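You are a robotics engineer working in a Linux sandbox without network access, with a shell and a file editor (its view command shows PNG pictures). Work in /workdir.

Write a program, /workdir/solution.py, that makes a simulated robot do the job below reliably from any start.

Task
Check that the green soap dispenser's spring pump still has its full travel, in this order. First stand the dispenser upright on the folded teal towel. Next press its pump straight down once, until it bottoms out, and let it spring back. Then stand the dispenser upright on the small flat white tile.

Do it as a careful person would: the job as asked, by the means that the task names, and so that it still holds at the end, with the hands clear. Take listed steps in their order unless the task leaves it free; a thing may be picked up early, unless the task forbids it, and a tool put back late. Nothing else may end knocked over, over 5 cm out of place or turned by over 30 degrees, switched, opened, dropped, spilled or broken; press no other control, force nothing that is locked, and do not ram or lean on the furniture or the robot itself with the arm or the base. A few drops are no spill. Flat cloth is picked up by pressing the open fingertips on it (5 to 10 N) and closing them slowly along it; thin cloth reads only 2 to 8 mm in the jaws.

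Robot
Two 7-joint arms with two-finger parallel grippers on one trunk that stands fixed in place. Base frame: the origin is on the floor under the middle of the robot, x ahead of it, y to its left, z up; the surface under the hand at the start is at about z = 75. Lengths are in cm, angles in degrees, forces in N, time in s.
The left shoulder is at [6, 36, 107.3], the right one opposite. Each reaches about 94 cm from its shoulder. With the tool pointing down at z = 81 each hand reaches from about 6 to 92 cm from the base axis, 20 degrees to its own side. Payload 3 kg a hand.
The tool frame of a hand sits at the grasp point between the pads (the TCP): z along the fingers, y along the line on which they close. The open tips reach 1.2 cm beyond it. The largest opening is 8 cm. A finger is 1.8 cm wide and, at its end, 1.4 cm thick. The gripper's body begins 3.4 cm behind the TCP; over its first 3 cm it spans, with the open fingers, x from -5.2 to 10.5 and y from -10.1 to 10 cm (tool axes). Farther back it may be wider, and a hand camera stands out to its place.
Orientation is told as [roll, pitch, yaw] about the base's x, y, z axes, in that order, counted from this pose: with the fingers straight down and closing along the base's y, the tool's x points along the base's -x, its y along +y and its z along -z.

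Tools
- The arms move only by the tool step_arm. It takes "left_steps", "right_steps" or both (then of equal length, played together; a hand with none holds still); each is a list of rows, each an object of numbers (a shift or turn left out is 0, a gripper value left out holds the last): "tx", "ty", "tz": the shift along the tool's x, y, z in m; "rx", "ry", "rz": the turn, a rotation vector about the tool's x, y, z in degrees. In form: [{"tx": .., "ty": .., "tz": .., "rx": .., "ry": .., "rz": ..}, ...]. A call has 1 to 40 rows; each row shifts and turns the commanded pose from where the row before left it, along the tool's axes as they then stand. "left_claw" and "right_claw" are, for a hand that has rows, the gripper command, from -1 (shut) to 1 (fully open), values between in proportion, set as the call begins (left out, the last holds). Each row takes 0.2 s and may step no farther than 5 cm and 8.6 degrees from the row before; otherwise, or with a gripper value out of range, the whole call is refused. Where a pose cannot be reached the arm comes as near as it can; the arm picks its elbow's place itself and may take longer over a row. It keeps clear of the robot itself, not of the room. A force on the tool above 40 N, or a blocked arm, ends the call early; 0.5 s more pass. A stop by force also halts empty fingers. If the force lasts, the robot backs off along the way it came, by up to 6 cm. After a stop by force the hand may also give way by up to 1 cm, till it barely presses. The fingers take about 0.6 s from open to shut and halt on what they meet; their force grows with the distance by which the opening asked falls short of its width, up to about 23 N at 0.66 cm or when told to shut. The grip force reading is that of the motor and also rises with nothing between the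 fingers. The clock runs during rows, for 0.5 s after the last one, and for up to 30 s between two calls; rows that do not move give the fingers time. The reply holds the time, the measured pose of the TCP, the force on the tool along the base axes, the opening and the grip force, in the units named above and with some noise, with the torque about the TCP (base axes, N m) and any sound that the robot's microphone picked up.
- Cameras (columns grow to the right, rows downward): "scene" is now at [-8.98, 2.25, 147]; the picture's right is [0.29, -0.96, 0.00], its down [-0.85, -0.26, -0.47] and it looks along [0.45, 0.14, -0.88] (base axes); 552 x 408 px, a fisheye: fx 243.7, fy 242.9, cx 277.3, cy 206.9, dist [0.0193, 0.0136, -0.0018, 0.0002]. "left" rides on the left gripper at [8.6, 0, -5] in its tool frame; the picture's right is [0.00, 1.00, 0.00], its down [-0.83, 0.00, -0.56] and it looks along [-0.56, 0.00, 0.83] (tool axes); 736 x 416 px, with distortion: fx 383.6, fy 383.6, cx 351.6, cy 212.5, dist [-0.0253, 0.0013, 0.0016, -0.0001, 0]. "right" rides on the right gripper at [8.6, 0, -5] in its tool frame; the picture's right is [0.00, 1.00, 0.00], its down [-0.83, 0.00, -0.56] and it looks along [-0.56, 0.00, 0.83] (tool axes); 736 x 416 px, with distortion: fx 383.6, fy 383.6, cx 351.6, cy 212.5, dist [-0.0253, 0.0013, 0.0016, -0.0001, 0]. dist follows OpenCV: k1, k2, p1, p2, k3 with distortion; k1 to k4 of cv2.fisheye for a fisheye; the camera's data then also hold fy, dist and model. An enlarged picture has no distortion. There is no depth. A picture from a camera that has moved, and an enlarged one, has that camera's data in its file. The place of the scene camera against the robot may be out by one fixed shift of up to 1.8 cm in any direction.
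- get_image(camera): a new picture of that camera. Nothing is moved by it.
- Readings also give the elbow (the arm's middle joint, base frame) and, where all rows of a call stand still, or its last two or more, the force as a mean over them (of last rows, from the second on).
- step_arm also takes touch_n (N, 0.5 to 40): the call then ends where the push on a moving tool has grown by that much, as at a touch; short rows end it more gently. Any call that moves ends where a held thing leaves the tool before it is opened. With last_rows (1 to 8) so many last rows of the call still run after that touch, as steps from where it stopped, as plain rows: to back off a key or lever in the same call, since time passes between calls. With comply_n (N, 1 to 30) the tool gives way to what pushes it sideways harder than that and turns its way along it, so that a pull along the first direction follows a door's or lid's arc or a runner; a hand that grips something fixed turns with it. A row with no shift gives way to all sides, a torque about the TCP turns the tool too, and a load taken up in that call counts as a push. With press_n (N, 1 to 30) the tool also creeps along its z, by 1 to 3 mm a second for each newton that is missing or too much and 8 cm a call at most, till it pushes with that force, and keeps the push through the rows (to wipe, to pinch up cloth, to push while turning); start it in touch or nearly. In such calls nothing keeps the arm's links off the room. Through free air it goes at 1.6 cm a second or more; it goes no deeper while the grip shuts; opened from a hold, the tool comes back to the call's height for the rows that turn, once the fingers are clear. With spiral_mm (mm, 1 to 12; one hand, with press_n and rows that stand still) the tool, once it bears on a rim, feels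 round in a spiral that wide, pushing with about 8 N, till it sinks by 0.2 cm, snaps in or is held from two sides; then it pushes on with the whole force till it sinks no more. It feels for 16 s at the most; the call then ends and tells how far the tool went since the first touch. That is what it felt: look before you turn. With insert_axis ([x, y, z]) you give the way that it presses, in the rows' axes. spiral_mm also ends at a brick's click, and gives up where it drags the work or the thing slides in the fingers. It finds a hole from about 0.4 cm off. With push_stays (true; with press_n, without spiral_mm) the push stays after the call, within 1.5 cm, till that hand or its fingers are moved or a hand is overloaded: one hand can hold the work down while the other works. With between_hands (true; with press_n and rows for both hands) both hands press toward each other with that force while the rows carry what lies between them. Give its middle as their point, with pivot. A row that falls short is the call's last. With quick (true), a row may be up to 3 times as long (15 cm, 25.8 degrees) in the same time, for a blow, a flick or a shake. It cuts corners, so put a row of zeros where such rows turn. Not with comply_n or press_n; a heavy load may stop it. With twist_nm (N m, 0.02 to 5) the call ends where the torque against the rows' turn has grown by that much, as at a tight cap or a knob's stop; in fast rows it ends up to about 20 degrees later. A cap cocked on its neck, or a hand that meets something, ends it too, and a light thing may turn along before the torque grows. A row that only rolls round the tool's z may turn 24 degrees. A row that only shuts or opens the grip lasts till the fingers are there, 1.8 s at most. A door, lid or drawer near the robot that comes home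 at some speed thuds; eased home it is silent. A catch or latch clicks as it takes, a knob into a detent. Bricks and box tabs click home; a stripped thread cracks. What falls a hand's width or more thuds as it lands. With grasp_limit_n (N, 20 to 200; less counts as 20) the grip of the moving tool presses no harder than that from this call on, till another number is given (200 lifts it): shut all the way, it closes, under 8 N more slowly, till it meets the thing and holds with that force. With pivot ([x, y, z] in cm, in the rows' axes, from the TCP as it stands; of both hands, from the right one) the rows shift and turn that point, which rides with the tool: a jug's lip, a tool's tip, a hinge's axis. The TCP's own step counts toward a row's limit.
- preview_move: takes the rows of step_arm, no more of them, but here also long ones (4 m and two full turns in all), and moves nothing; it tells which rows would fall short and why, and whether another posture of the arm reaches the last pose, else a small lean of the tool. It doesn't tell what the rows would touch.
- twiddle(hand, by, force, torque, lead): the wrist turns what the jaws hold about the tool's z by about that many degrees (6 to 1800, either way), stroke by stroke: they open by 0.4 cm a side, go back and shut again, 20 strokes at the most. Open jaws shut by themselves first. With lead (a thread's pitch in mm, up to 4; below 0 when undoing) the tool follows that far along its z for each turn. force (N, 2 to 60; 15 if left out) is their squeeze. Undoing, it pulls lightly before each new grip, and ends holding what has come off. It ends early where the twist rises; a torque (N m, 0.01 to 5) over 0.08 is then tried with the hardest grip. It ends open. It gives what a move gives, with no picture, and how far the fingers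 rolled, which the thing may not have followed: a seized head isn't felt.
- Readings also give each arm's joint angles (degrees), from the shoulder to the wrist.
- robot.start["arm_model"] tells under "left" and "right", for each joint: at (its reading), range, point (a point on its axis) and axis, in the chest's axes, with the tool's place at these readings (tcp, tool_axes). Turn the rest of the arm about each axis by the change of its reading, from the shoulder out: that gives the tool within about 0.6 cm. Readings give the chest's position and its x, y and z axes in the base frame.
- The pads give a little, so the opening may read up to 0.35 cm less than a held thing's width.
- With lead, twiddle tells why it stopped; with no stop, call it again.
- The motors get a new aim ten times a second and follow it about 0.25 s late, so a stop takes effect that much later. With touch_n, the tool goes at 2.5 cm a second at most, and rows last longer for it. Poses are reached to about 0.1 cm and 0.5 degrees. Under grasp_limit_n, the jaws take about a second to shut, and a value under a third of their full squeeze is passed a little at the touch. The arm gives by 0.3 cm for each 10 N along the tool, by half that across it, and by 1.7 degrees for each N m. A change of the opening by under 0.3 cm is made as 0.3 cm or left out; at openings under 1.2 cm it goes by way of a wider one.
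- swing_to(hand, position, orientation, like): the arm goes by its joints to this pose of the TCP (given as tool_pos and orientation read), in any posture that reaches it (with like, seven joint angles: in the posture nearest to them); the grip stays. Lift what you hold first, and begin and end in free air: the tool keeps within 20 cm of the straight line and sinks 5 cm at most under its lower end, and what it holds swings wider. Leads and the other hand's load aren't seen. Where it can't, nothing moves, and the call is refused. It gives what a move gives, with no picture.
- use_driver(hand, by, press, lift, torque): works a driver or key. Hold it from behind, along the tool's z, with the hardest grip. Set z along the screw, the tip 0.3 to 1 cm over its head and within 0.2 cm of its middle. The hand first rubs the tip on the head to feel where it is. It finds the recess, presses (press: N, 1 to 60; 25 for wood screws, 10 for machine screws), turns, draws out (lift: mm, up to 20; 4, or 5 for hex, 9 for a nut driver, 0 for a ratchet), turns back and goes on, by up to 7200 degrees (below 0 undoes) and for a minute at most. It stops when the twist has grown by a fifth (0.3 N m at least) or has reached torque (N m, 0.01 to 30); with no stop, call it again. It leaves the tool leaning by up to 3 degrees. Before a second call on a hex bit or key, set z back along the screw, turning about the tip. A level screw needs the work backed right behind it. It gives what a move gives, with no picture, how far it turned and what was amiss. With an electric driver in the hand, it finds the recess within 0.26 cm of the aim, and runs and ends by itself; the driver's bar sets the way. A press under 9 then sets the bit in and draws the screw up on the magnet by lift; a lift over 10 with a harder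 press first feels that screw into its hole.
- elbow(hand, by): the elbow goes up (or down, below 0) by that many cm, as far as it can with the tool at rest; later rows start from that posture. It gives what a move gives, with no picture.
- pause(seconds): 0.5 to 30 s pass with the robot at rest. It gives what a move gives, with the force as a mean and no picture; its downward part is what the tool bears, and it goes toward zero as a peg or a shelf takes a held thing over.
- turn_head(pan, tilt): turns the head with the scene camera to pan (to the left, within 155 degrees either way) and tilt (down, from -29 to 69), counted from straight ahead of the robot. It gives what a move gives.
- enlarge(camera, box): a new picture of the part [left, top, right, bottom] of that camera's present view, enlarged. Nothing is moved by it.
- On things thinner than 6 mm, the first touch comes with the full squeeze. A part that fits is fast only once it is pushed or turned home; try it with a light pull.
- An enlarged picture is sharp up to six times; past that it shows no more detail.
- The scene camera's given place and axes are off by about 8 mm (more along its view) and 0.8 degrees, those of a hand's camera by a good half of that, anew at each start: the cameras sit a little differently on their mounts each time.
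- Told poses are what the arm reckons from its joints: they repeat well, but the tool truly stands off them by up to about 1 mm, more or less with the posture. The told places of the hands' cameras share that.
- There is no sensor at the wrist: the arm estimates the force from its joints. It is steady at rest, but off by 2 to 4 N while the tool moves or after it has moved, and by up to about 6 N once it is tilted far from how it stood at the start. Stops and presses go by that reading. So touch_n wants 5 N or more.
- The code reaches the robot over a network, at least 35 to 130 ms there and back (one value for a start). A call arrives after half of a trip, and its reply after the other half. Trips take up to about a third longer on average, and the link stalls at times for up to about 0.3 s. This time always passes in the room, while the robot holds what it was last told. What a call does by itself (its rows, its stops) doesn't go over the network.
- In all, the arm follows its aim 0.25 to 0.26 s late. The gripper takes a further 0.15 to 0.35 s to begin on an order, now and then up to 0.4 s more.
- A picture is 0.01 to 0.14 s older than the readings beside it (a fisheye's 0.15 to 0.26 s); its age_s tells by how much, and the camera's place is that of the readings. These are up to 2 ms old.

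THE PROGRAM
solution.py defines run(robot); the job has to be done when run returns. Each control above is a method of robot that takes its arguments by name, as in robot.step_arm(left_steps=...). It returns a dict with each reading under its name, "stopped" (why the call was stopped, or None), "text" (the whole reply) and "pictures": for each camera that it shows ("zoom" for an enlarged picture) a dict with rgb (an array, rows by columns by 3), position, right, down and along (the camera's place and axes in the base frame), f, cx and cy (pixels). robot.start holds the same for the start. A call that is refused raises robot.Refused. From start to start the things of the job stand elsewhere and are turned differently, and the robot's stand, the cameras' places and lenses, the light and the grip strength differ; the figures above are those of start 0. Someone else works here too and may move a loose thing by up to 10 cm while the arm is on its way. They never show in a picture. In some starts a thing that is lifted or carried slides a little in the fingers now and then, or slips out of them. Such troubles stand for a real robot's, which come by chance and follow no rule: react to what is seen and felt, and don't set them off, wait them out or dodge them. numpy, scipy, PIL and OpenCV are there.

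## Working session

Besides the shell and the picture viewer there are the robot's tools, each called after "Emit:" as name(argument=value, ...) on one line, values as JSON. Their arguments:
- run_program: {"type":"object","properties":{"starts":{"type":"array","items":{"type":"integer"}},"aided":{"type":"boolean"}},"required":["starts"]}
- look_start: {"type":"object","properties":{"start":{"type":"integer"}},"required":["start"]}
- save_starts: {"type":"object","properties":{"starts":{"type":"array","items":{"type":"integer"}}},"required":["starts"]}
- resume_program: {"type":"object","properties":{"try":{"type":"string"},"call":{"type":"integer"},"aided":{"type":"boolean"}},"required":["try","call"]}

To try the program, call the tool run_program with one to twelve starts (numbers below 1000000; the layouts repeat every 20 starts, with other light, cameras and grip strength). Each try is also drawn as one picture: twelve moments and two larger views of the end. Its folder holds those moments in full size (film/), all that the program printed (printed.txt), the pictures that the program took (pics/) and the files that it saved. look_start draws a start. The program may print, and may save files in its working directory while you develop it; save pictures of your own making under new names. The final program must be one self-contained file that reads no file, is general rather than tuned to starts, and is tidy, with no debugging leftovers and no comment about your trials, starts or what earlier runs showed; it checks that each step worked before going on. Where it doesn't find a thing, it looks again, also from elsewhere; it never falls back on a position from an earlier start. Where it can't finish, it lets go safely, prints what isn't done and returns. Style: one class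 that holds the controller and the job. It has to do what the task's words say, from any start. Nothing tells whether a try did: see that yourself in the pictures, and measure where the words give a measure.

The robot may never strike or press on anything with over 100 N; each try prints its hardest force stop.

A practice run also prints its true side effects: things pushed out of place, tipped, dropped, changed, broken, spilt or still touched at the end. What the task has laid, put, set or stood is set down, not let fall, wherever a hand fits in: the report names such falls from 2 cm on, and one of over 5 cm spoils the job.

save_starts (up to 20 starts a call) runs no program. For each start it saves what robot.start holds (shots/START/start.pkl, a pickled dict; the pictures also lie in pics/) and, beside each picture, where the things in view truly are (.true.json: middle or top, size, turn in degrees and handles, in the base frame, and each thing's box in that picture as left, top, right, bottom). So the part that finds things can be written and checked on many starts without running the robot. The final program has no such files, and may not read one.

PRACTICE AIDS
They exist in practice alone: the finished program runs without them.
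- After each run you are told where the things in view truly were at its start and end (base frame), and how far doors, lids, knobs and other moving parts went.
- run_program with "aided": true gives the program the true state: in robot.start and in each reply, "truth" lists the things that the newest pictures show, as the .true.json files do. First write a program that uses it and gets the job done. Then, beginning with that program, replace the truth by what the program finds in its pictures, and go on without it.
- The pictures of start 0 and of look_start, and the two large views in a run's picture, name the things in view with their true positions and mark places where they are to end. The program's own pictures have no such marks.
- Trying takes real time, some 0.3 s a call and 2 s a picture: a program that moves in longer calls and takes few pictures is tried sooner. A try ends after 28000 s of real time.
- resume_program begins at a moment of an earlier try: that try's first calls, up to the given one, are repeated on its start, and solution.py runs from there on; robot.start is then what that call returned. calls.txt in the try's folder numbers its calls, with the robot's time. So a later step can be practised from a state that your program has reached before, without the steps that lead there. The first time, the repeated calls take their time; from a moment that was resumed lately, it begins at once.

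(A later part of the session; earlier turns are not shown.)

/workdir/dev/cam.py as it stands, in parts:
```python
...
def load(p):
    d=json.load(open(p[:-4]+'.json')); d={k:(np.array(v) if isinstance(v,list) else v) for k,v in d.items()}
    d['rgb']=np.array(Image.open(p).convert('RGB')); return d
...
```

Emit:
run_program(starts=[0,2,6,8,25,40], aided=true)

```text
start 0: the program ran to its end; ended at 57 s after 41 calls; force stops 0; side effects: none; picture: runs/008_start0/film.png
truly, at the start (base frame, cm): soap dispenser middle [59.6, 35.9, 81.8], turned -123.0 degrees; folded hand towel middle [53.6, -5.0, 77.7], turned 156.0 degrees; soap dispenser pump middle [60.2, 36.7, 90.8], slid to -0.0 (shut 0.0, open 1.3); swatch tile middle [60.5, -31.8, 75.3], turned 8.0 degrees
truly, at the end (base frame, cm): soap dispenser middle [53.6, 35.7, 81.9], turned -125.0 degrees; folded hand towel middle [53.6, -5.0, 77.7], turned 156.0 degrees; soap dispenser pump middle [54.2, 36.5, 90.8], slid to -0.0 (shut 0.0, open 1.3); swatch tile middle [60.5, -31.8, 75.3], turned 8.0 degrees; powder compact middle [75.0, 26.7, 75.6], turned -98.0 degrees; powder compact lid middle [80.6, 25.9, 79.9], turned to 110.0 degrees (shut 0.0, open 125.0); lipstick cap middle [85.0, 46.0, 80.1], turned -89.0 degrees; lipstick middle [85.0, 46.0, 78.3], turned -89.0 degrees; lid middle [80.5, 56.5, 79.8], turned -70.0 degrees; face cream jar middle [80.5, 56.5, 77.5], turned -70.0 degrees; top left desk drawer middle [59.0, 61.9, 62.8], slid to 0.0 (shut 0.0, open 38.0); rinsing dish middle [72.5, 68.0, 77.3], turned -90.0 degrees
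truly, parts that move: soap dispenser pump slides from 0 (shut) to 13 (open) mm: -0 at the start, -0 to -0 on the way, -0 at the end; powder compact lid turns from 0 (shut) to 125 (open) degrees: 110 at the start, 110 to 110 on the way, 110 at the end; top left desk drawer slides from 0 (shut) to 380 (open) mm: 0 at the start, 0 to 0 on the way, 0 at the end; mirror light button slides from 0 (shut) to 2 (open) mm: -0 at the start, -0 to -0 on the way, -0 at the end; sanitiser start button slides from 0 (shut) to 2 (open) mm: -0 at the start, -0 to -0 on the way, -0 at the end; mirror head turns from 0 (shut) to 50 (open) degrees: 0 at the start, 0 to 0 on the way, 0 at the end

start 2: the program ran to its end; ended at 52 s after 33 calls; force stops 0; side effects: none; picture: runs/008_start2/film.png
truly, at the start (base frame, cm): soap dispenser middle [60.3, 44.2, 81.8], turned 15.0 degrees; folded hand towel middle [64.3, 7.8, 77.7], turned -62.0 degrees; soap dispenser pump middle [59.4, 43.9, 90.8], slid to -0.0 (shut 0.0, open 1.3); swatch tile middle [45.5, -20.0, 75.3], turned 27.0 degrees
truly, at the end (base frame, cm): soap dispenser middle [61.7, 43.6, 81.9], turned 11.0 degrees; folded hand towel middle [64.3, 7.8, 77.7], turned -62.0 degrees; soap dispenser pump middle [60.8, 43.4, 90.8], slid to -0.0 (shut 0.0, open 1.3); swatch tile middle [45.5, -20.0, 75.3], turned 27.0 degrees; lid middle [80.5, 51.5, 79.8], turned -70.0 degrees; powder compact lid middle [80.6, 33.3, 79.9], turned to 110.0 degrees (shut 0.0, open 125.0); powder compact middle [75.0, 34.1, 75.6], turned -98.0 degrees; lipstick cap middle [85.0, 41.0, 80.1], turned -89.0 degrees; face cream jar middle [80.5, 51.5, 77.5], turned -70.0 degrees; rinsing dish middle [72.5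, 63.0, 77.3], turned -90.0 degrees; lipstick middle [85.0, 41.0, 78.3], turned -89.0 degrees; lid middle [75.0, 73.5, 87.7], turned -78.0 degrees; micellar water bottle middle [75.0, 73.5, 81.6], turned -78.0 degrees; sanitiser start button middle [89.8, 59.8, 78.0], slid to -0.0 (shut 0.0, open 0.2); mirror head middle [103.2, 38.0, 96.0], turned to 0.0 degrees (shut 0.0, open 50.0); top left desk drawer middle [59.0, 56.9, 62.8], slid to 0.0 (shut 0.0, open 38.0)
truly, parts that move: soap dispenser pump slides from 0 (shut) to 13 (open) mm: -0 at the start, -0 to -0 on the way, -0 at the end; powder compact lid turns from 0 (shut) to 125 (open) degrees: 110 at the start, 110 to 110 on the way, 110 at the end; sanitiser start button slides from 0 (shut) to 2 (open) mm: -0 at the start, -0 to -0 on the way, -0 at the end; mirror head turns from 0 (shut) to 50 (open) degrees: 0 at the start, 0 to 0 on the way, 0 at the end; top left desk drawer slides from 0 (shut) to 380 (open) mm: 0 at the start, 0 to 0 on the way, 0 at the end; mirror light button slides from 0 (shut) to 2 (open) mm: -0 at the start, -0 to -0 on the way, -0 at the end

start 6: the program ran to its end; ended at 70 s after 48 calls; force stops 0; side effects: none; picture: runs/008_start6/film.png
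truly, at the start (base frame, cm): soap dispenser middle [73.3, 3.1, 81.8], turned 25.0 degrees; folded hand towel middle [65.7, -20.4, 77.7], turned 40.0 degrees; soap dispenser pump middle [72.4, 2.7, 90.8], slid to -0.0 (shut 0.0, open 1.3); swatch tile middle [59.1, -48.1, 75.3], turned 162.0 degrees; powder compact lid middle [80.6, 13.0, 79.9], turned to 110.0 degrees (shut 0.0, open 125.0); powder compact middle [75.0, 13.8, 75.6], turned -98.0 degrees
truly, at the end (base frame, cm): soap dispenser middle [73.3, 3.2, 81.9], turned 25.0 degrees; folded hand towel middle [65.7, -20.4, 77.7], turned 40.0 degrees; soap dispenser pump middle [72.4, 2.8, 90.8], slid to -0.0 (shut 0.0, open 1.3); swatch tile middle [59.1, -48.1, 75.3], turned 162.0 degrees; powder compact lid middle [80.6, 13.0, 79.9], turned to 110.0 degrees (shut 0.0, open 125.0); powder compact middle [75.0, 13.8, 75.6], turned -98.0 degrees; lipstick cap middle [85.0, 41.0, 80.1], turned -89.0 degrees; lipstick middle [85.0, 41.0, 78.3], turned -89.0 degrees; locking flap middle [101.3, -21.8, 89.3], turned to -0.0 degrees (shut 0.0, open 100.0); oval makeup sponge middle [105.4, -18.6, 85.5]; mirror light button middle [98.0, 38.0, 76.8], slid to -0.0 (shut 0.0, open 0.2); mirror head middle [103.2, 38.0, 96.0], turned to 0.0 degrees (shut 0.0, open 50.0); oval makeup sponge middle [110.2, -17.2, 86.2]; teardrop makeup sponge middle [105.4, -22.9, 85.4]; tub lid middle [107.8, -21.8, 90.4], turned -90.0 degrees; lighted mirror middle [102.0, 38.0, 85.8], turned -90.0 degrees
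truly, parts that move: soap dispenser pump slides from 0 (shut) to 13 (open) mm: -0 at the start, -0 to -0 on the way, -0 at the end; powder compact lid turns from 0 (shut) to 125 (open) degrees: 110 at the start, 110 to 110 on the way, 110 at the end; locking flap turns from 0 (shut) to 100 (open) degrees: -0 at the start, -0 to -0 on the way, -0 at the end; mirror head turns from 0 (shut) to 50 (open) degrees: 0 at the start, 0 to 0 on the way, 0 at the end; mirror light button slides from 0 (shut) to 2 (open) mm: -0 at the start, -0 to -0 on the way, -0 at the end

start 8: the program crashed; ended at 5 s after 5 calls; force stops 0; side effects: none; picture: runs/008_start8/film.png
truly, at the start (base frame, cm): soap dispenser middle [66.9, 8.2, 81.8], turned -73.0 degrees; folded hand towel middle [57.4, -15.7, 77.7], turned 7.0 degrees; soap dispenser pump middle [66.6, 9.1, 90.8], slid to -0.0 (shut 0.0, open 1.3); swatch tile middle [53.6, -41.4, 75.3], turned 31.0 degrees; powder compact lid middle [80.6, 19.6, 79.9], turned to 110.0 degrees (shut 0.0, open 125.0); powder compact middle [75.0, 20.4, 75.6], turned -98.0 degrees
truly, at the end (base frame, cm): soap dispenser middle [66.9, 8.2, 81.8], turned -73.0 degrees; folded hand towel middle [57.4, -15.7, 77.7], turned 7.0 degrees; soap dispenser pump middle [66.6, 9.1, 90.8], slid to -0.0 (shut 0.0, open 1.3); swatch tile middle [53.6, -41.4, 75.3], turned 31.0 degrees; powder compact lid middle [80.6, 19.6, 79.9], turned to 110.0 degrees (shut 0.0, open 125.0); powder compact middle [75.0, 20.4, 75.6], turned -98.0 degrees
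truly, parts that move: soap dispenser pump slides from 0 (shut) to 13 (open) mm: -0 at the start, -0 to -0 on the way, -0 at the end; powder compact lid turns from 0 (shut) to 125 (open) degrees: 110 at the start, 110 to 110 on the way, 110 at the end
Traceback (most recent call last):
  File "solution.py", line 115, in run
    if T[D]['tilt']>20 or not cycle(1.5): return
                              ~~~~~^^^^^
  File "solution.py", line 96, in cycle
    b.note(robot.swing_to(hand=h,position=list(g+[0,0,14]-R[:,2]*3),orientation=list(R2ori(R)),like=list(np.degrees(q))))
           ~~~~~~~~~~~~~~^^^^^^^^^^^^^^^^^^^^^^^^^^^^^^^^^^^^^^^^^^^^^^^^^^^^^^^^^^^^^^^^^^^^^^^^^^^^^^^^^^^^^^^^^^^^^^^
Refused: it found no way there; nothing moved

start 25: the program ran to its end; ended at 70 s after 48 calls; force stops 0; side effects: none; picture: runs/008_start25/film.png
truly, at the start (base frame, cm): soap dispenser middle [68.5, 30.9, 81.8], turned 141.0 degrees; folded hand towel middle [65.9, -0.7, 77.7], turned 12.0 degrees; soap dispenser pump middle [69.3, 30.3, 90.8], slid to -0.0 (shut 0.0, open 1.3); swatch tile middle [49.6, -38.7, 75.3], turned -50.0 degrees; lipstick cap middle [85.0, 41.0, 80.1], turned -89.0 degrees; powder compact lid middle [86.2, 26.2, 79.9], turned to 110.0 degrees (shut 0.0, open 125.0); powder compact middle [80.6, 27.0, 75.6], turned -98.0 degrees; lid middle [80.5, 51.5, 79.8], turned -70.0 degrees
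truly, at the end (base frame, cm): soap dispenser middle [68.6, 31.0, 81.9], turned 140.0 degrees; folded hand towel middle [65.9, -0.7, 77.7], turned 12.0 degrees; soap dispenser pump middle [69.4, 30.4, 90.8], slid to -0.0 (shut 0.0, open 1.3); swatch tile middle [49.6, -38.7, 75.3], turned -50.0 degrees; powder compact middle [80.6, 27.0, 75.6], turned -98.0 degrees; lipstick cap middle [85.0, 41.0, 80.1], turned -89.0 degrees; powder compact lid middle [86.2, 26.2, 79.9], turned to 110.0 degrees (shut 0.0, open 125.0); lipstick middle [85.0, 41.0, 78.3], turned -89.0 degrees; lid middle [80.5, 51.5, 79.8], turned -70.0 degrees; face cream jar middle [80.5, 51.5, 77.5], turned -70.0 degrees; rinsing dish middle [72.5, 63.0, 77.3], turned -90.0 degrees; mirror light button middle [98.0, 38.0, 76.8], slid to -0.0 (shut 0.0, open 0.2); top left desk drawer middle [59.0, 56.9, 62.8], slid to 0.0 (shut 0.0, open 38.0); sanitiser start button middle [89.8, 59.8, 78.0], slid to -0.0 (shut 0.0, open 0.2); mirror head middle [103.2, 38.0, 96.0], turned to 0.0 degrees (shut 0.0, open 50.0); lighted mirror middle [102.0, 38.0, 85.8], turned -90.0 degrees
truly, parts that move: soap dispenser pump slides from 0 (shut) to 13 (open) mm: -0 at the start, -0 to -0 on the way, -0 at the end; powder compact lid turns from 0 (shut) to 125 (open) degrees: 110 at the start, 110 to 110 on the way, 110 at the end; mirror head turns from 0 (shut) to 50 (open) degrees: 0 at the start, 0 to 0 on the way, 0 at the end; mirror light button slides from 0 (shut) to 2 (open) mm: -0 at the start, -0 to -0 on the way, -0 at the end; sanitiser start button slides from 0 (shut) to 2 (open) mm: -0 at the start, -0 to -0 on the way, -0 at the end; top left desk drawer slides from 0 (shut) to 380 (open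) mm: 0 at the start, 0 to 0 on the way, 0 at the end

start 40: the program ran to its end; ended at 59 s after 43 calls; force stops 0; side effects: none; picture: runs/008_start40/film.png
truly, at the start (base frame, cm): soap dispenser middle [59.6, 35.9, 81.8], turned -123.0 degrees; folded hand towel middle [53.6, -5.0, 77.7], turned 156.0 degrees; soap dispenser pump middle [60.2, 36.7, 90.8], slid to -0.0 (shut 0.0, open 1.3); swatch tile middle [60.5, -31.8, 75.3], turned 8.0 degrees
truly, at the end (base frame, cm): soap dispenser middle [59.4, 35.8, 81.9], turned -124.0 degrees; folded hand towel middle [53.6, -5.0, 77.7], turned 156.0 degrees; soap dispenser pump middle [60.0, 36.7, 90.8], slid to -0.0 (shut 0.0, open 1.3); swatch tile middle [60.5, -31.8, 75.3], turned 8.0 degrees; powder compact middle [75.0, 26.7, 75.6], turned -98.0 degrees; powder compact lid middle [80.6, 25.9, 79.9], turned to 110.0 degrees (shut 0.0, open 125.0); lipstick cap middle [85.0, 46.0, 80.1], turned -89.0 degrees; lipstick middle [85.0, 46.0, 78.3], turned -89.0 degrees; lid middle [80.5, 56.5, 79.8], turned -70.0 degrees; face cream jar middle [80.5, 56.5, 77.5], turned -70.0 degrees; top left desk drawer middle [59.0, 61.9, 62.8], slid to 0.0 (shut 0.0, open 38.0); rinsing dish middle [72.5, 68.0, 77.3], turned -90.0 degrees
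truly, parts that move: soap dispenser pump slides from 0 (shut) to 13 (open) mm: -0 at the start, -0 to -0 on the way, -0 at the end; powder compact lid turns from 0 (shut) to 125 (open) degrees: 110 at the start, 110 to 110 on the way, 110 at the end; top left desk drawer slides from 0 (shut) to 380 (open) mm: 0 at the start, 0 to 0 on the way, 0 at the end; mirror light button slides from 0 (shut) to 2 (open) mm: -0 at the start, -0 to -0 on the way, -0 at the end; sanitiser start button slides from 0 (shut) to 2 (open) mm: -0 at the start, -0 to -0 on the way, -0 at the end; mirror head turns from 0 (shut) to 50 (open) degrees: 0 at the start, 0 to 0 on the way, 0 at the end
```

```bash
cd /workdir; python3 dev/slip.py 008
```

```text
0 | g23; lift+1.5s dz-6.4 t0 dy-3 w2.38; LOST->tilt0 z81.9; | g23; carry+5.4s dz-7.4 t1 dy-2 w2.35; LOST->tilt0 z81.9; | g22; carry+5.4s dz-0.4 t0 dy3 w3.04; ok t0
2 | g36; lift+1.5s dz-7.4 t0 dy-3 w2.24; LOST->tilt0 z81.9; | g36; lift+1.4s dz-5.0 t0 dy-1 w2.24; LOST->tilt0 z81.9; | g36; lift+1.2s dz-5.8 t0 dy0 w2.24; LOST->tilt0 z81.9
6 | g26; ok t0; | g27; ok t0; | g25; ok t0Traceback (most recent call last):
  File "/workdir/dev/slip.py", line 3, in <module>
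    L=pickle.load(open(d+'/log.pkl','rb')); out=[]; ref=None; tw=L[0]['tw']; ti=L[0]['ti']; dd=L[0]['d']
                  ~~~~^^^^^^^^^^^^^^^^^^^
FileNotFoundError: [Errno 2] No such file or directory: 'runs/008_start8/log.pkl'
```

```bash
cd /workdir; ls; ls dev runs; cat dev/base.py; cat dev/kin.py; cat dev/cam.py; cat dev/mont.py
```

```text
dev
pics
runs
shots
solution.py
start0
dev:
base.py
baseq.py
cam.py
h3.py
kin.py
mont.py
slip.py

runs:
002_start0
003_start0
004_start0
004_start1
004_start11
004_start12
004_start15
004_start2
004_start4
004_start5
004_start6
004_start7
004_start8
004_start9
005_start0
006_start20
006_start22
006_start24
006_start25
006_start26
006_start28
006_start40
006_start46
006_start48
006_start60
006_start66
006_start68
007_start0
007_start2
007_start25
007_start40
007_start6
007_start8
008_start0
008_start2
008_start25
008_start40
008_start6
008_start8
import numpy as np, pickle
from scipy.spatial.transform import Rotation as Rot
R0=np.diag([-1.,1,-1])
def ori2R(o): return Rot.from_euler('xyz',o,degrees=True).as_matrix()@R0
def R2ori(R): return Rot.from_matrix(R@R0).as_euler('xyz',degrees=True)
def pose(yaw,tilt=0,spin=0):
    return Rot.from_euler('z',yaw,degrees=True).as_matrix()@Rot.from_euler('y',-tilt,degrees=True).as_matrix()@R0@Rot.from_euler('z',spin,degrees=True).as_matrix()
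class B:
    def __init__(s,robot):
        s.r=robot; s.last=robot.start; s.truth={}; s.note(robot.start)
    def note(s,rep):
        s.last={**s.last,**rep}
        for t in rep.get('truth',[]) or []: s.truth[t['name']]=t
        return rep
    def cur(s,h): return np.array(s.last[h+'_tool_pos']),ori2R(s.last[h+'_orientation'])
    def rows(s,p0,R_0,p1,R1,step=4.5,turn=8):
        rv=Rot.from_matrix(R_0.T@R1).as_rotvec()
        n=max(1,int(np.ceil(max(np.linalg.norm(p1-p0)/step,np.degrees(np.linalg.norm(rv))/turn))))
        out=[];R=R_0
        for i in range(n):
            d=R.T@(p1-p0)/n/100; w=np.degrees(rv)/n
            out.append(dict(tx=float(d[0]),ty=float(d[1]),tz=float(d[2]),rx=float(w[0]),ry=float(w[1]),rz=float(w[2])))
            R=R@Rot.from_rotvec(rv/n).as_matrix()
        return out
    def go(s,h,p=None,R=None,step=4.5,claw=None,**kw):
        p0,R_0=s.cur(h)
        p=p0 if p is None else np.array(p,float); R=R_0 if R is None else R
        rows=s.rows(p0,R_0,p,R,step)
        for i in range(0,len(rows),40):
            a={h+'_steps':rows[i:i+40]}
            if claw is not None: a[h+'_claw']=claw
            rep=s.note(s.r.step_arm(**a,**kw))
            if rep['stopped']: break
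        print('go',h,np.round(p,2),'->',rep[h+'_tool_pos'],rep[h+'_orientation'],'F',rep[h+'_contact_force'],'w',rep[h+'_width'],'stop',rep['stopped'],'t',rep['t'])
        return rep
    def cam_at(s,h,c,R,**kw):
        return s.go(h,np.array(c)-R@np.array([8.6,0,-5]),R,**kw)
    def pic(s,c):
        rep=s.note(s.r.get_image(camera=c)); return rep['pictures'][c]
import numpy as np
from scipy.spatial.transform import Rotation as Rot
class Arm:
    def __init__(s,m,chest):
        s.at=np.radians(m['at']); s.lim=np.radians(m['range']); s.pt=np.array(m['point'])+chest; s.ax=np.array(m['axis']); s.ax/=np.linalg.norm(s.ax,axis=1)[:,None]
        s.tcp=np.array(m['tcp'])+chest; s.R=Rot.from_matrix(np.array(m['tool_axes']).T).as_matrix()
    def fk(s,q):
        n=len(q); R=np.tile(np.eye(3),(n,1,1)); t=np.zeros((n,3)); P=[];A=[]
        for j in range(7):
            P.append(R@s.pt[j]+t); A.append(R@s.ax[j])
            R=R@Rot.from_rotvec(np.outer(q[:,j]-s.at[j],s.ax[j])).as_matrix()
            t=P[-1]-R@s.pt[j]
        return R@s.tcp+t,R@s.R,np.stack(P,1),np.stack(A,1)
    def ik(s,p,R,q,it=40):
        q=q.copy(); mid=s.lim.mean(1); half=(s.lim[:,1]-s.lim[:,0])/2
        for k in range(it):
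            p0,R0,P,A=s.fk(q)
            e=np.hstack([(p-p0)/30,Rot.from_matrix(R@R0.transpose(0,2,1)).as_rotvec()])
            e*=np.minimum(1,0.4/(np.linalg.norm(e,axis=1)+1e-9))[:,None]
            J=np.concatenate([np.cross(A,p0[:,None]-P)/30,A],2).transpose(0,2,1)
            Ji=J.transpose(0,2,1)@np.linalg.inv(J@J.transpose(0,2,1)+2e-3*np.eye(6))
            z=-0.3*((q-mid)/half)**5-0.05*q*np.array([0,0,1,0,0,0,0]) if k<it-6 else 0*q
            q=q+z+(Ji@(e-(J@z[...,None])[...,0])[...,None])[...,0]
            q=np.clip(q,s.lim[:,0],s.lim[:,1])
        p0,R0,P,A=s.fk(q)
        err=np.linalg.norm(p-p0,axis=1)+30*Rot.from_matrix(R@R0.transpose(0,2,1)).magnitude()
        return q,err,np.degrees(np.minimum(q-s.lim[:,0],s.lim[:,1]-q)).min(1),P
import numpy as np, json, cv2
from PIL import Image
def load(p):
    d=json.load(open(p[:-4]+'.json')); d={k:(np.array(v) if isinstance(v,list) else v) for k,v in d.items()}
    d['rgb']=np.array(Image.open(p).convert('RGB')); return d
def project(c,P):
    q=(np.asarray(P,float)-c['position'])@np.array([c['right'],c['down'],c['along']]).T
    x,y=q[...,0]/q[...,2],q[...,1]/q[...,2]; r2=x*x+y*y
    if c.get('model')=='fisheye':
        k=c['dist']; r=np.sqrt(r2)+1e-12; th=np.arctan(r); s=th*(1+k[0]*th**2+k[1]*th**4+k[2]*th**6+k[3]*th**8)/r; x,y=x*s,y*s
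    elif c.get('model')=='radial':
        k=c['dist']; s=1+k[0]*r2+k[1]*r2**2+k[4]*r2**3
        x,y=x*s+2*k[2]*x*y+k[3]*(r2+2*x*x),y*s+k[2]*(r2+2*y*y)+2*k[3]*x*y
    return np.stack([c['f']*x+c['cx'],c.get('fy',c['f'])*y+c['cy']],-1)
import sys
from PIL import Image, ImageDraw
out,cols,scale=sys.argv[1],int(sys.argv[2]),float(sys.argv[3]); fs=sys.argv[4:]
ims=[Image.open(f).convert('RGB') for f in fs]
ims=[i.resize((int(i.width*scale),int(i.height*scale)),Image.LANCZOS) for i in ims]
w=max(i.width for i in ims);h=max(i.height for i in ims)
M=Image.new('RGB',(w*cols,h*((len(ims)+cols-1)//cols)))
for k,i in enumerate(ims):
    ImageDraw.Draw(i).text((3,3),'/'.join(fs[k].split('/')[-3:]),fill=(255,255,0))
    M.paste(i,(w*(k%cols),h*(k//cols)))
M.save(out)
```

```bash
cd /workdir; ls shots/0 shots/0/pics; cat shots/0/pics/*scene*.true.json | head -c 2500; echo; cat dev/h3.py
```

```text
shots/0:
pics
start.pkl

shots/0/pics:
000_left.json
000_left.png
000_left.true.json
000_right.json
000_right.png
000_right.true.json
000_scene.json
000_scene.png
000_scene.true.json
{"time_s": 0.0, "things": [{"name": "soap dispenser", "centre": [59.6, 35.9, 81.8], "size": [7.8, 5.0, 13.7], "yaw": -123.0, "tilt": 0, "foot_top_z": [75.0, 88.7], "box": [237, 100, 256, 133]}, {"name": "folded hand towel", "centre": [53.6, -5.0, 77.7], "size": [23.8, 17.6, 5.5], "yaw": 156.0, "tilt": 0, "foot_top_z": [74.0, 81.3], "box": [310, 130, 376, 189]}, {"name": "soap dispenser pump", "centre": [60.2, 36.7, 90.8], "handles": [[59.6, 35.9, 91.5]], "moves": "slides", "axis": [0.0, 0.0, -1.0], "now": -0.0, "shut_open": [0.0, 1.3], "box": [237, 91, 248, 103]}, {"name": "swatch tile", "centre": [60.5, -31.8, 75.3], "size": [9.0, 6.0, 0.6], "yaw": 8.0, "tilt": 0, "foot_top_z": [75.0, 75.6], "box": [398, 156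, 414, 175]}]}
def run(robot):
    b=B(robot)
    T=b.truth; L=[]
    b.note(robot.turn_head(pan=0,tilt=45)); b.pic('scene')
    SH={'left':np.array([6,36.]),'right':np.array([6,-36.])}
    arms={h:Arm(robot.start['arm_model'][h],np.array(robot.start['chest position'])) for h in SH}
    def C(n): return np.array(T[n]['centre'])
    D,TW,TI='soap dispenser','folded hand towel','swatch tile'
    def st(tag,h):
        r=b.last
        L.append(dict(tag=tag,t=r['t'],rel=C(D)-r[h+'_tool_pos'],tilt=T[D]['tilt'],yaw=T[D]['yaw'],w=r[h+'_width'],g=r[h+'_grip_force'],d=C(D),tw=C(TW),ti=C(TI),stop=r['stopped'],F=r[h+'_contact_force'],text=r['text'],hy=0,pump=T['soap dispenser pump']['now']))
        pickle.dump(L,open('log.pkl','wb'))
    h='left'
    b.go('right',[40,-55,118],pose(0))
    def cycle(speed):
        d=C(D); ny=T[D]['yaw']+180; best=None
        for al in ((0,) if TILT==0 else (0,15,-15,30,-30,45,-45)):
          for spin in (180,0):
            R=pose(ny+al,TILT,spin); u=np.array([np.cos(np.radians(ny+al)),np.sin(np.radians(ny+al)),0])
            g=np.array([d[0],d[1],75+Z0])+u*U0
            q0=np.radians([[0,20,0,110,0,60,q7] for q7 in (-170,-45,80)])
            q,err,m,P=arms[h].ik(np.tile(g+[0,0,5],(3,1)),np.tile(R,(3,1,1)),q0,60)
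            for k in range(3):
                sc=min(m[k],20)-abs(al)*0.2+spin*.02
                if err[k]<.3 and P[k,3,2]>100 and (best is None or sc>best[0]): best=(sc,R,g,q[k])
        if best is None: print('none'); return False
        _,R,g,q=best
        b.go(h,b.cur(h)[0]*[1,1,0]+[0,0,110],claw=0.6)
        b.note(robot.swing_to(hand=h,position=list(g+[0,0,14]-R[:,2]*3),orientation=list(R2ori(R)),like=list(np.degrees(q))))
        b.go(h,g-R[:,2]*6,R); st('above2',h)
        b.go(h,g,R,step=2); b.go(h,g,R);st('at',h)
        b.go(h,claw=CLAW); st('grip',h)
        def lost():
            if b.last[h+'_width']<2.8 or b.last[h+'_grip_force']<5:
                st('lost',h); b.note(robot.pause(seconds=2)); st('lost',h); b.go(h,claw=0.6); b.go(h,b.cur(h)[0]+[0,0,10]); st('after',h); return True
        b.go(h,g+[0,0,7.5],R,step=speed); st('lift',h)
        if lost(): return True
        for dx in (-8,-16,-8,0):
            b.go(h,g+[dx*.7,0,7.5],R,step=2); st('carry',h)
            if lost(): return True
        b.go(h,g+[0,0,2],R); st('low',h)
        if lost(): return True
        b.go(h,g-[0,0,.5],R,step=0.3,touch_n=6); st('down',h)
        b.go(h,claw=0.6); st('open',h)
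        b.go(h,g-R[:,2]*6,R); st('up',h)
        return True
    for k in range(3):
        if T[D]['tilt']>20 or not cycle(1.5): return
```

View /workdir/start0/pics/000_scene.png

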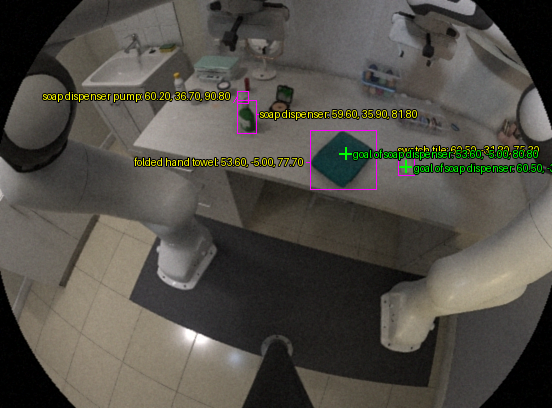

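```bash
cd /workdir; for d in runs/002_start0 runs/003_start0 runs/004_start1 runs/005_start0; do echo $d; ls $d $d/pics | head -50 | tr '\n' ' '; echo; done; python3 - <<'E'
import json,glob,numpy as np
for s in range(20):
    T={}
    for f in glob.glob(f'shots/{s}/pics/*.true.json'):
        for t in json.load(open(f))['things']: T[t['name']]=t
    print(s,[(k[:6],v['centre'][:2],v.get('yaw')) for k,v in T.items() if 'pump' not in k])
E
```

```text
runs/002_start0
runs/002_start0: calls.txt film film.png pics printed.txt solution.py  runs/002_start0/pics: 000_left.json 000_left.png 000_right.json 000_right.png 000_scene.json 000_scene.png 005_left.json 005_left.png 006_zoom.json 006_zoom.png 007_zoom.json 007_zoom.png 012_left.json 012_left.png 013_zoom.json 013_zoom.png 014_zoom.json 014_zoom.png 019_left.json 019_left.png 020_zoom.json 020_zoom.png 021_zoom.json 021_zoom.png 027_right.json 027_right.png 032_right.json 032_right.png 037_right.json 037_right.png 
runs/003_start0
runs/003_start0: calls.txt film film.png pics printed.txt solution.py  runs/003_start0/pics: 000_left.json 000_left.png 000_right.json 000_right.png 000_scene.json 000_scene.png 002_left.json 002_left.png 004_left.json 004_left.png 013_left.json 013_left.png 017_left.json 017_left.png 
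runs/004_start1
runs/004_start1: calls.txt film film.png pics printed.txt solution.py  runs/004_start1/pics: 000_left.json 000_left.png 000_right.json 000_right.png 000_scene.json 000_scene.png 002_scene.json 002_scene.png 022_right.json 022_right.png 046_right.json 046_right.png 
runs/005_start0
runs/005_start0: calls.txt film film.png pics printed.txt solution.py  runs/005_start0/pics: 000_left.json 000_left.png 000_right.json 000_right.png 000_scene.json 000_scene.png 004_right.json 004_right.png 006_right.json 006_right.png 
0 [('soap d', [59.6, 35.9], -123.0), ('folded', [53.6, -5.0], 156.0), ('swatch', [60.5, -31.8], 8.0)]
1 [('soap d', [47.3, 23.5], 70.0), ('folded', [74.9, -10.4], 107.0), ('swatch', [51.6, -11.8], -53.0), ('powder', [68.0, 21.2], None), ('powder', [62.4, 22.0], -98.0)]
2 [('soap d', [60.3, 44.2], 15.0), ('folded', [64.3, 7.8], -62.0), ('swatch', [45.5, -20.0], 27.0)]
3 [('soap d', [73.4, 21.8], 26.0), ('folded', [82.9, -10.5], 68.0), ('swatch', [70.9, -36.5], 138.0)]
4 [('soap d', [47.0, 0.7], -110.0), ('folded', [65.1, -20.6], 108.0), ('swatch', [45.1, -55.0], 8.0)]
5 [('soap d', [68.5, 30.9], 141.0), ('folded', [65.9, -0.7], 12.0), ('swatch', [49.6, -38.7], -50.0)]
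6 [('soap d', [73.3, 3.1], 25.0), ('folded', [65.7, -20.4], 40.0), ('swatch', [59.1, -48.1], 162.0), ('powder', [80.6, 13.0], None), ('powder', [75.0, 13.8], -98.0)]
7 [('soap d', [65.0, 25.2], 115.0), ('folded', [59.1, -13.7], -41.0), ('swatch', [61.0, -44.9], 38.0), ('powder', [80.6, 19.0], None), ('powder', [75.0, 19.8], -98.0)]
8 [('soap d', [66.9, 8.2], -73.0), ('folded', [57.4, -15.7], 7.0), ('swatch', [53.6, -41.4], 31.0), ('powder', [80.6, 19.6], None), ('powder', [75.0, 20.4], -98.0)]
9 [('soap d', [50.5, 9.4], 167.0), ('folded', [74.2, -1.2], -68.0), ('swatch', [49.8, -51.4], -152.0), ('powder', [72.7, 26.2], None), ('powder', [67.1, 27.0], -98.0)]
10 [('soap d', [67.1, 17.7], -72.0), ('folded', [87.7, -4.0], -10.0), ('swatch', [63.7, -46.7], 95.0), ('powder', [85.6, 17.5], None), ('powder', [80.0, 18.3], -98.0)]
11 [('soap d', [51.4, 19.0], -118.0), ('folded', [73.2, -11.2], 78.0), ('swatch', [49.8, -26.8], -3.0), ('powder', [70.8, 26.2], None)]
12 [('soap d', [65.8, 15.5], -13.0), ('folded', [60.4, -5.2], 34.0), ('swatch', [54.8, -44.5], 118.0)]
13 [('soap d', [64.6, 30.2], 163.0), ('folded', [70.5, -30.6], -88.0), ('swatch', [75.9, -50.8], -16.0)]
14 [('soap d', [61.3, 35.8], -24.0), ('folded', [84.8, -6.3], 160.0), ('swatch', [50.7, -39.0], -174.0), ('powder', [75.0, 32.2], -98.0), ('powder', [80.6, 31.4], None)]
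15 [('soap d', [52.5, -6.5], 0.0), ('folded', [73.2, 2.8], 135.0), ('swatch', [56.9, -30.6], -151.0), ('powder', [70.8, 26.2], None), ('powder', [65.2, 27.0], -98.0), ('staine', [83.1, -34.3], None), ('powder', [84.4, -43.4], None), ('lockin', [96.3, -21.8], None)]
16 [('soap d', [57.7, 21.6], 157.0), ('folded', [78.4, 13.8], 169.0), ('swatch', [71.2, -40.1], 146.0)]
17 [('soap d', [36.5, 13.5], -138.0), ('folded', [57.2, 3.7], -82.0), ('swatch', [58.6, -15.6], -15.0), ('powder', [75.6, 37.6], None), ('lipsti', [80.0, 41.0], -89.0), ('powder', [70.0, 38.4], -98.0), ('mirror', [98.2, 38.0], None), ('lipsti', [80.0, 41.0], -89.0), ('lid', [75.5, 51.5], -70.0), ('face c', [75.5, 51.5], -70.0)]
18 [('soap d', [49.1, 42.6], 156.0), ('folded', [76.6, -5.7], 15.0), ('swatch', [61.2, -38.0], -130.0), ('powder', [73.6, 31.2], None), ('powder', [68.0, 32.0], -98.0)]
19 [('soap d', [58.2, 32.8], -153.0), ('folded', [75.9, 4.0], 96.0), ('swatch', [67.4, -47.8], -94.0), ('powder', [82.7, 26.2], None), ('lipsti', [80.0, 41.0], -89.0), ('powder', [77.1, 27.0], -98.0), ('lockin', [96.3, -21.8], None), ('lipsti', [80.0, 41.0], -89.0), ('mirror', [98.2, 38.0], None), ('staine', [83.1, -34.3], None), ('lid', [75.5, 51.5], -70.0), ('powder', [83.8, -36.3], None)]
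```

```bash
cd /workdir; python3 dev/mont.py /tmp/m.png 2 1 runs/002_start0/pics/{005_left,006_zoom,012_left,013_zoom,019_left,027_right,032_right,037_right}.png; python3 dev/mont.py /tmp/m2.png 2 1 runs/003_start0/pics/{002,004,013,017}_left.png runs/005_start0/pics/00{4,6}_right.png
```

```text
(no output)
```

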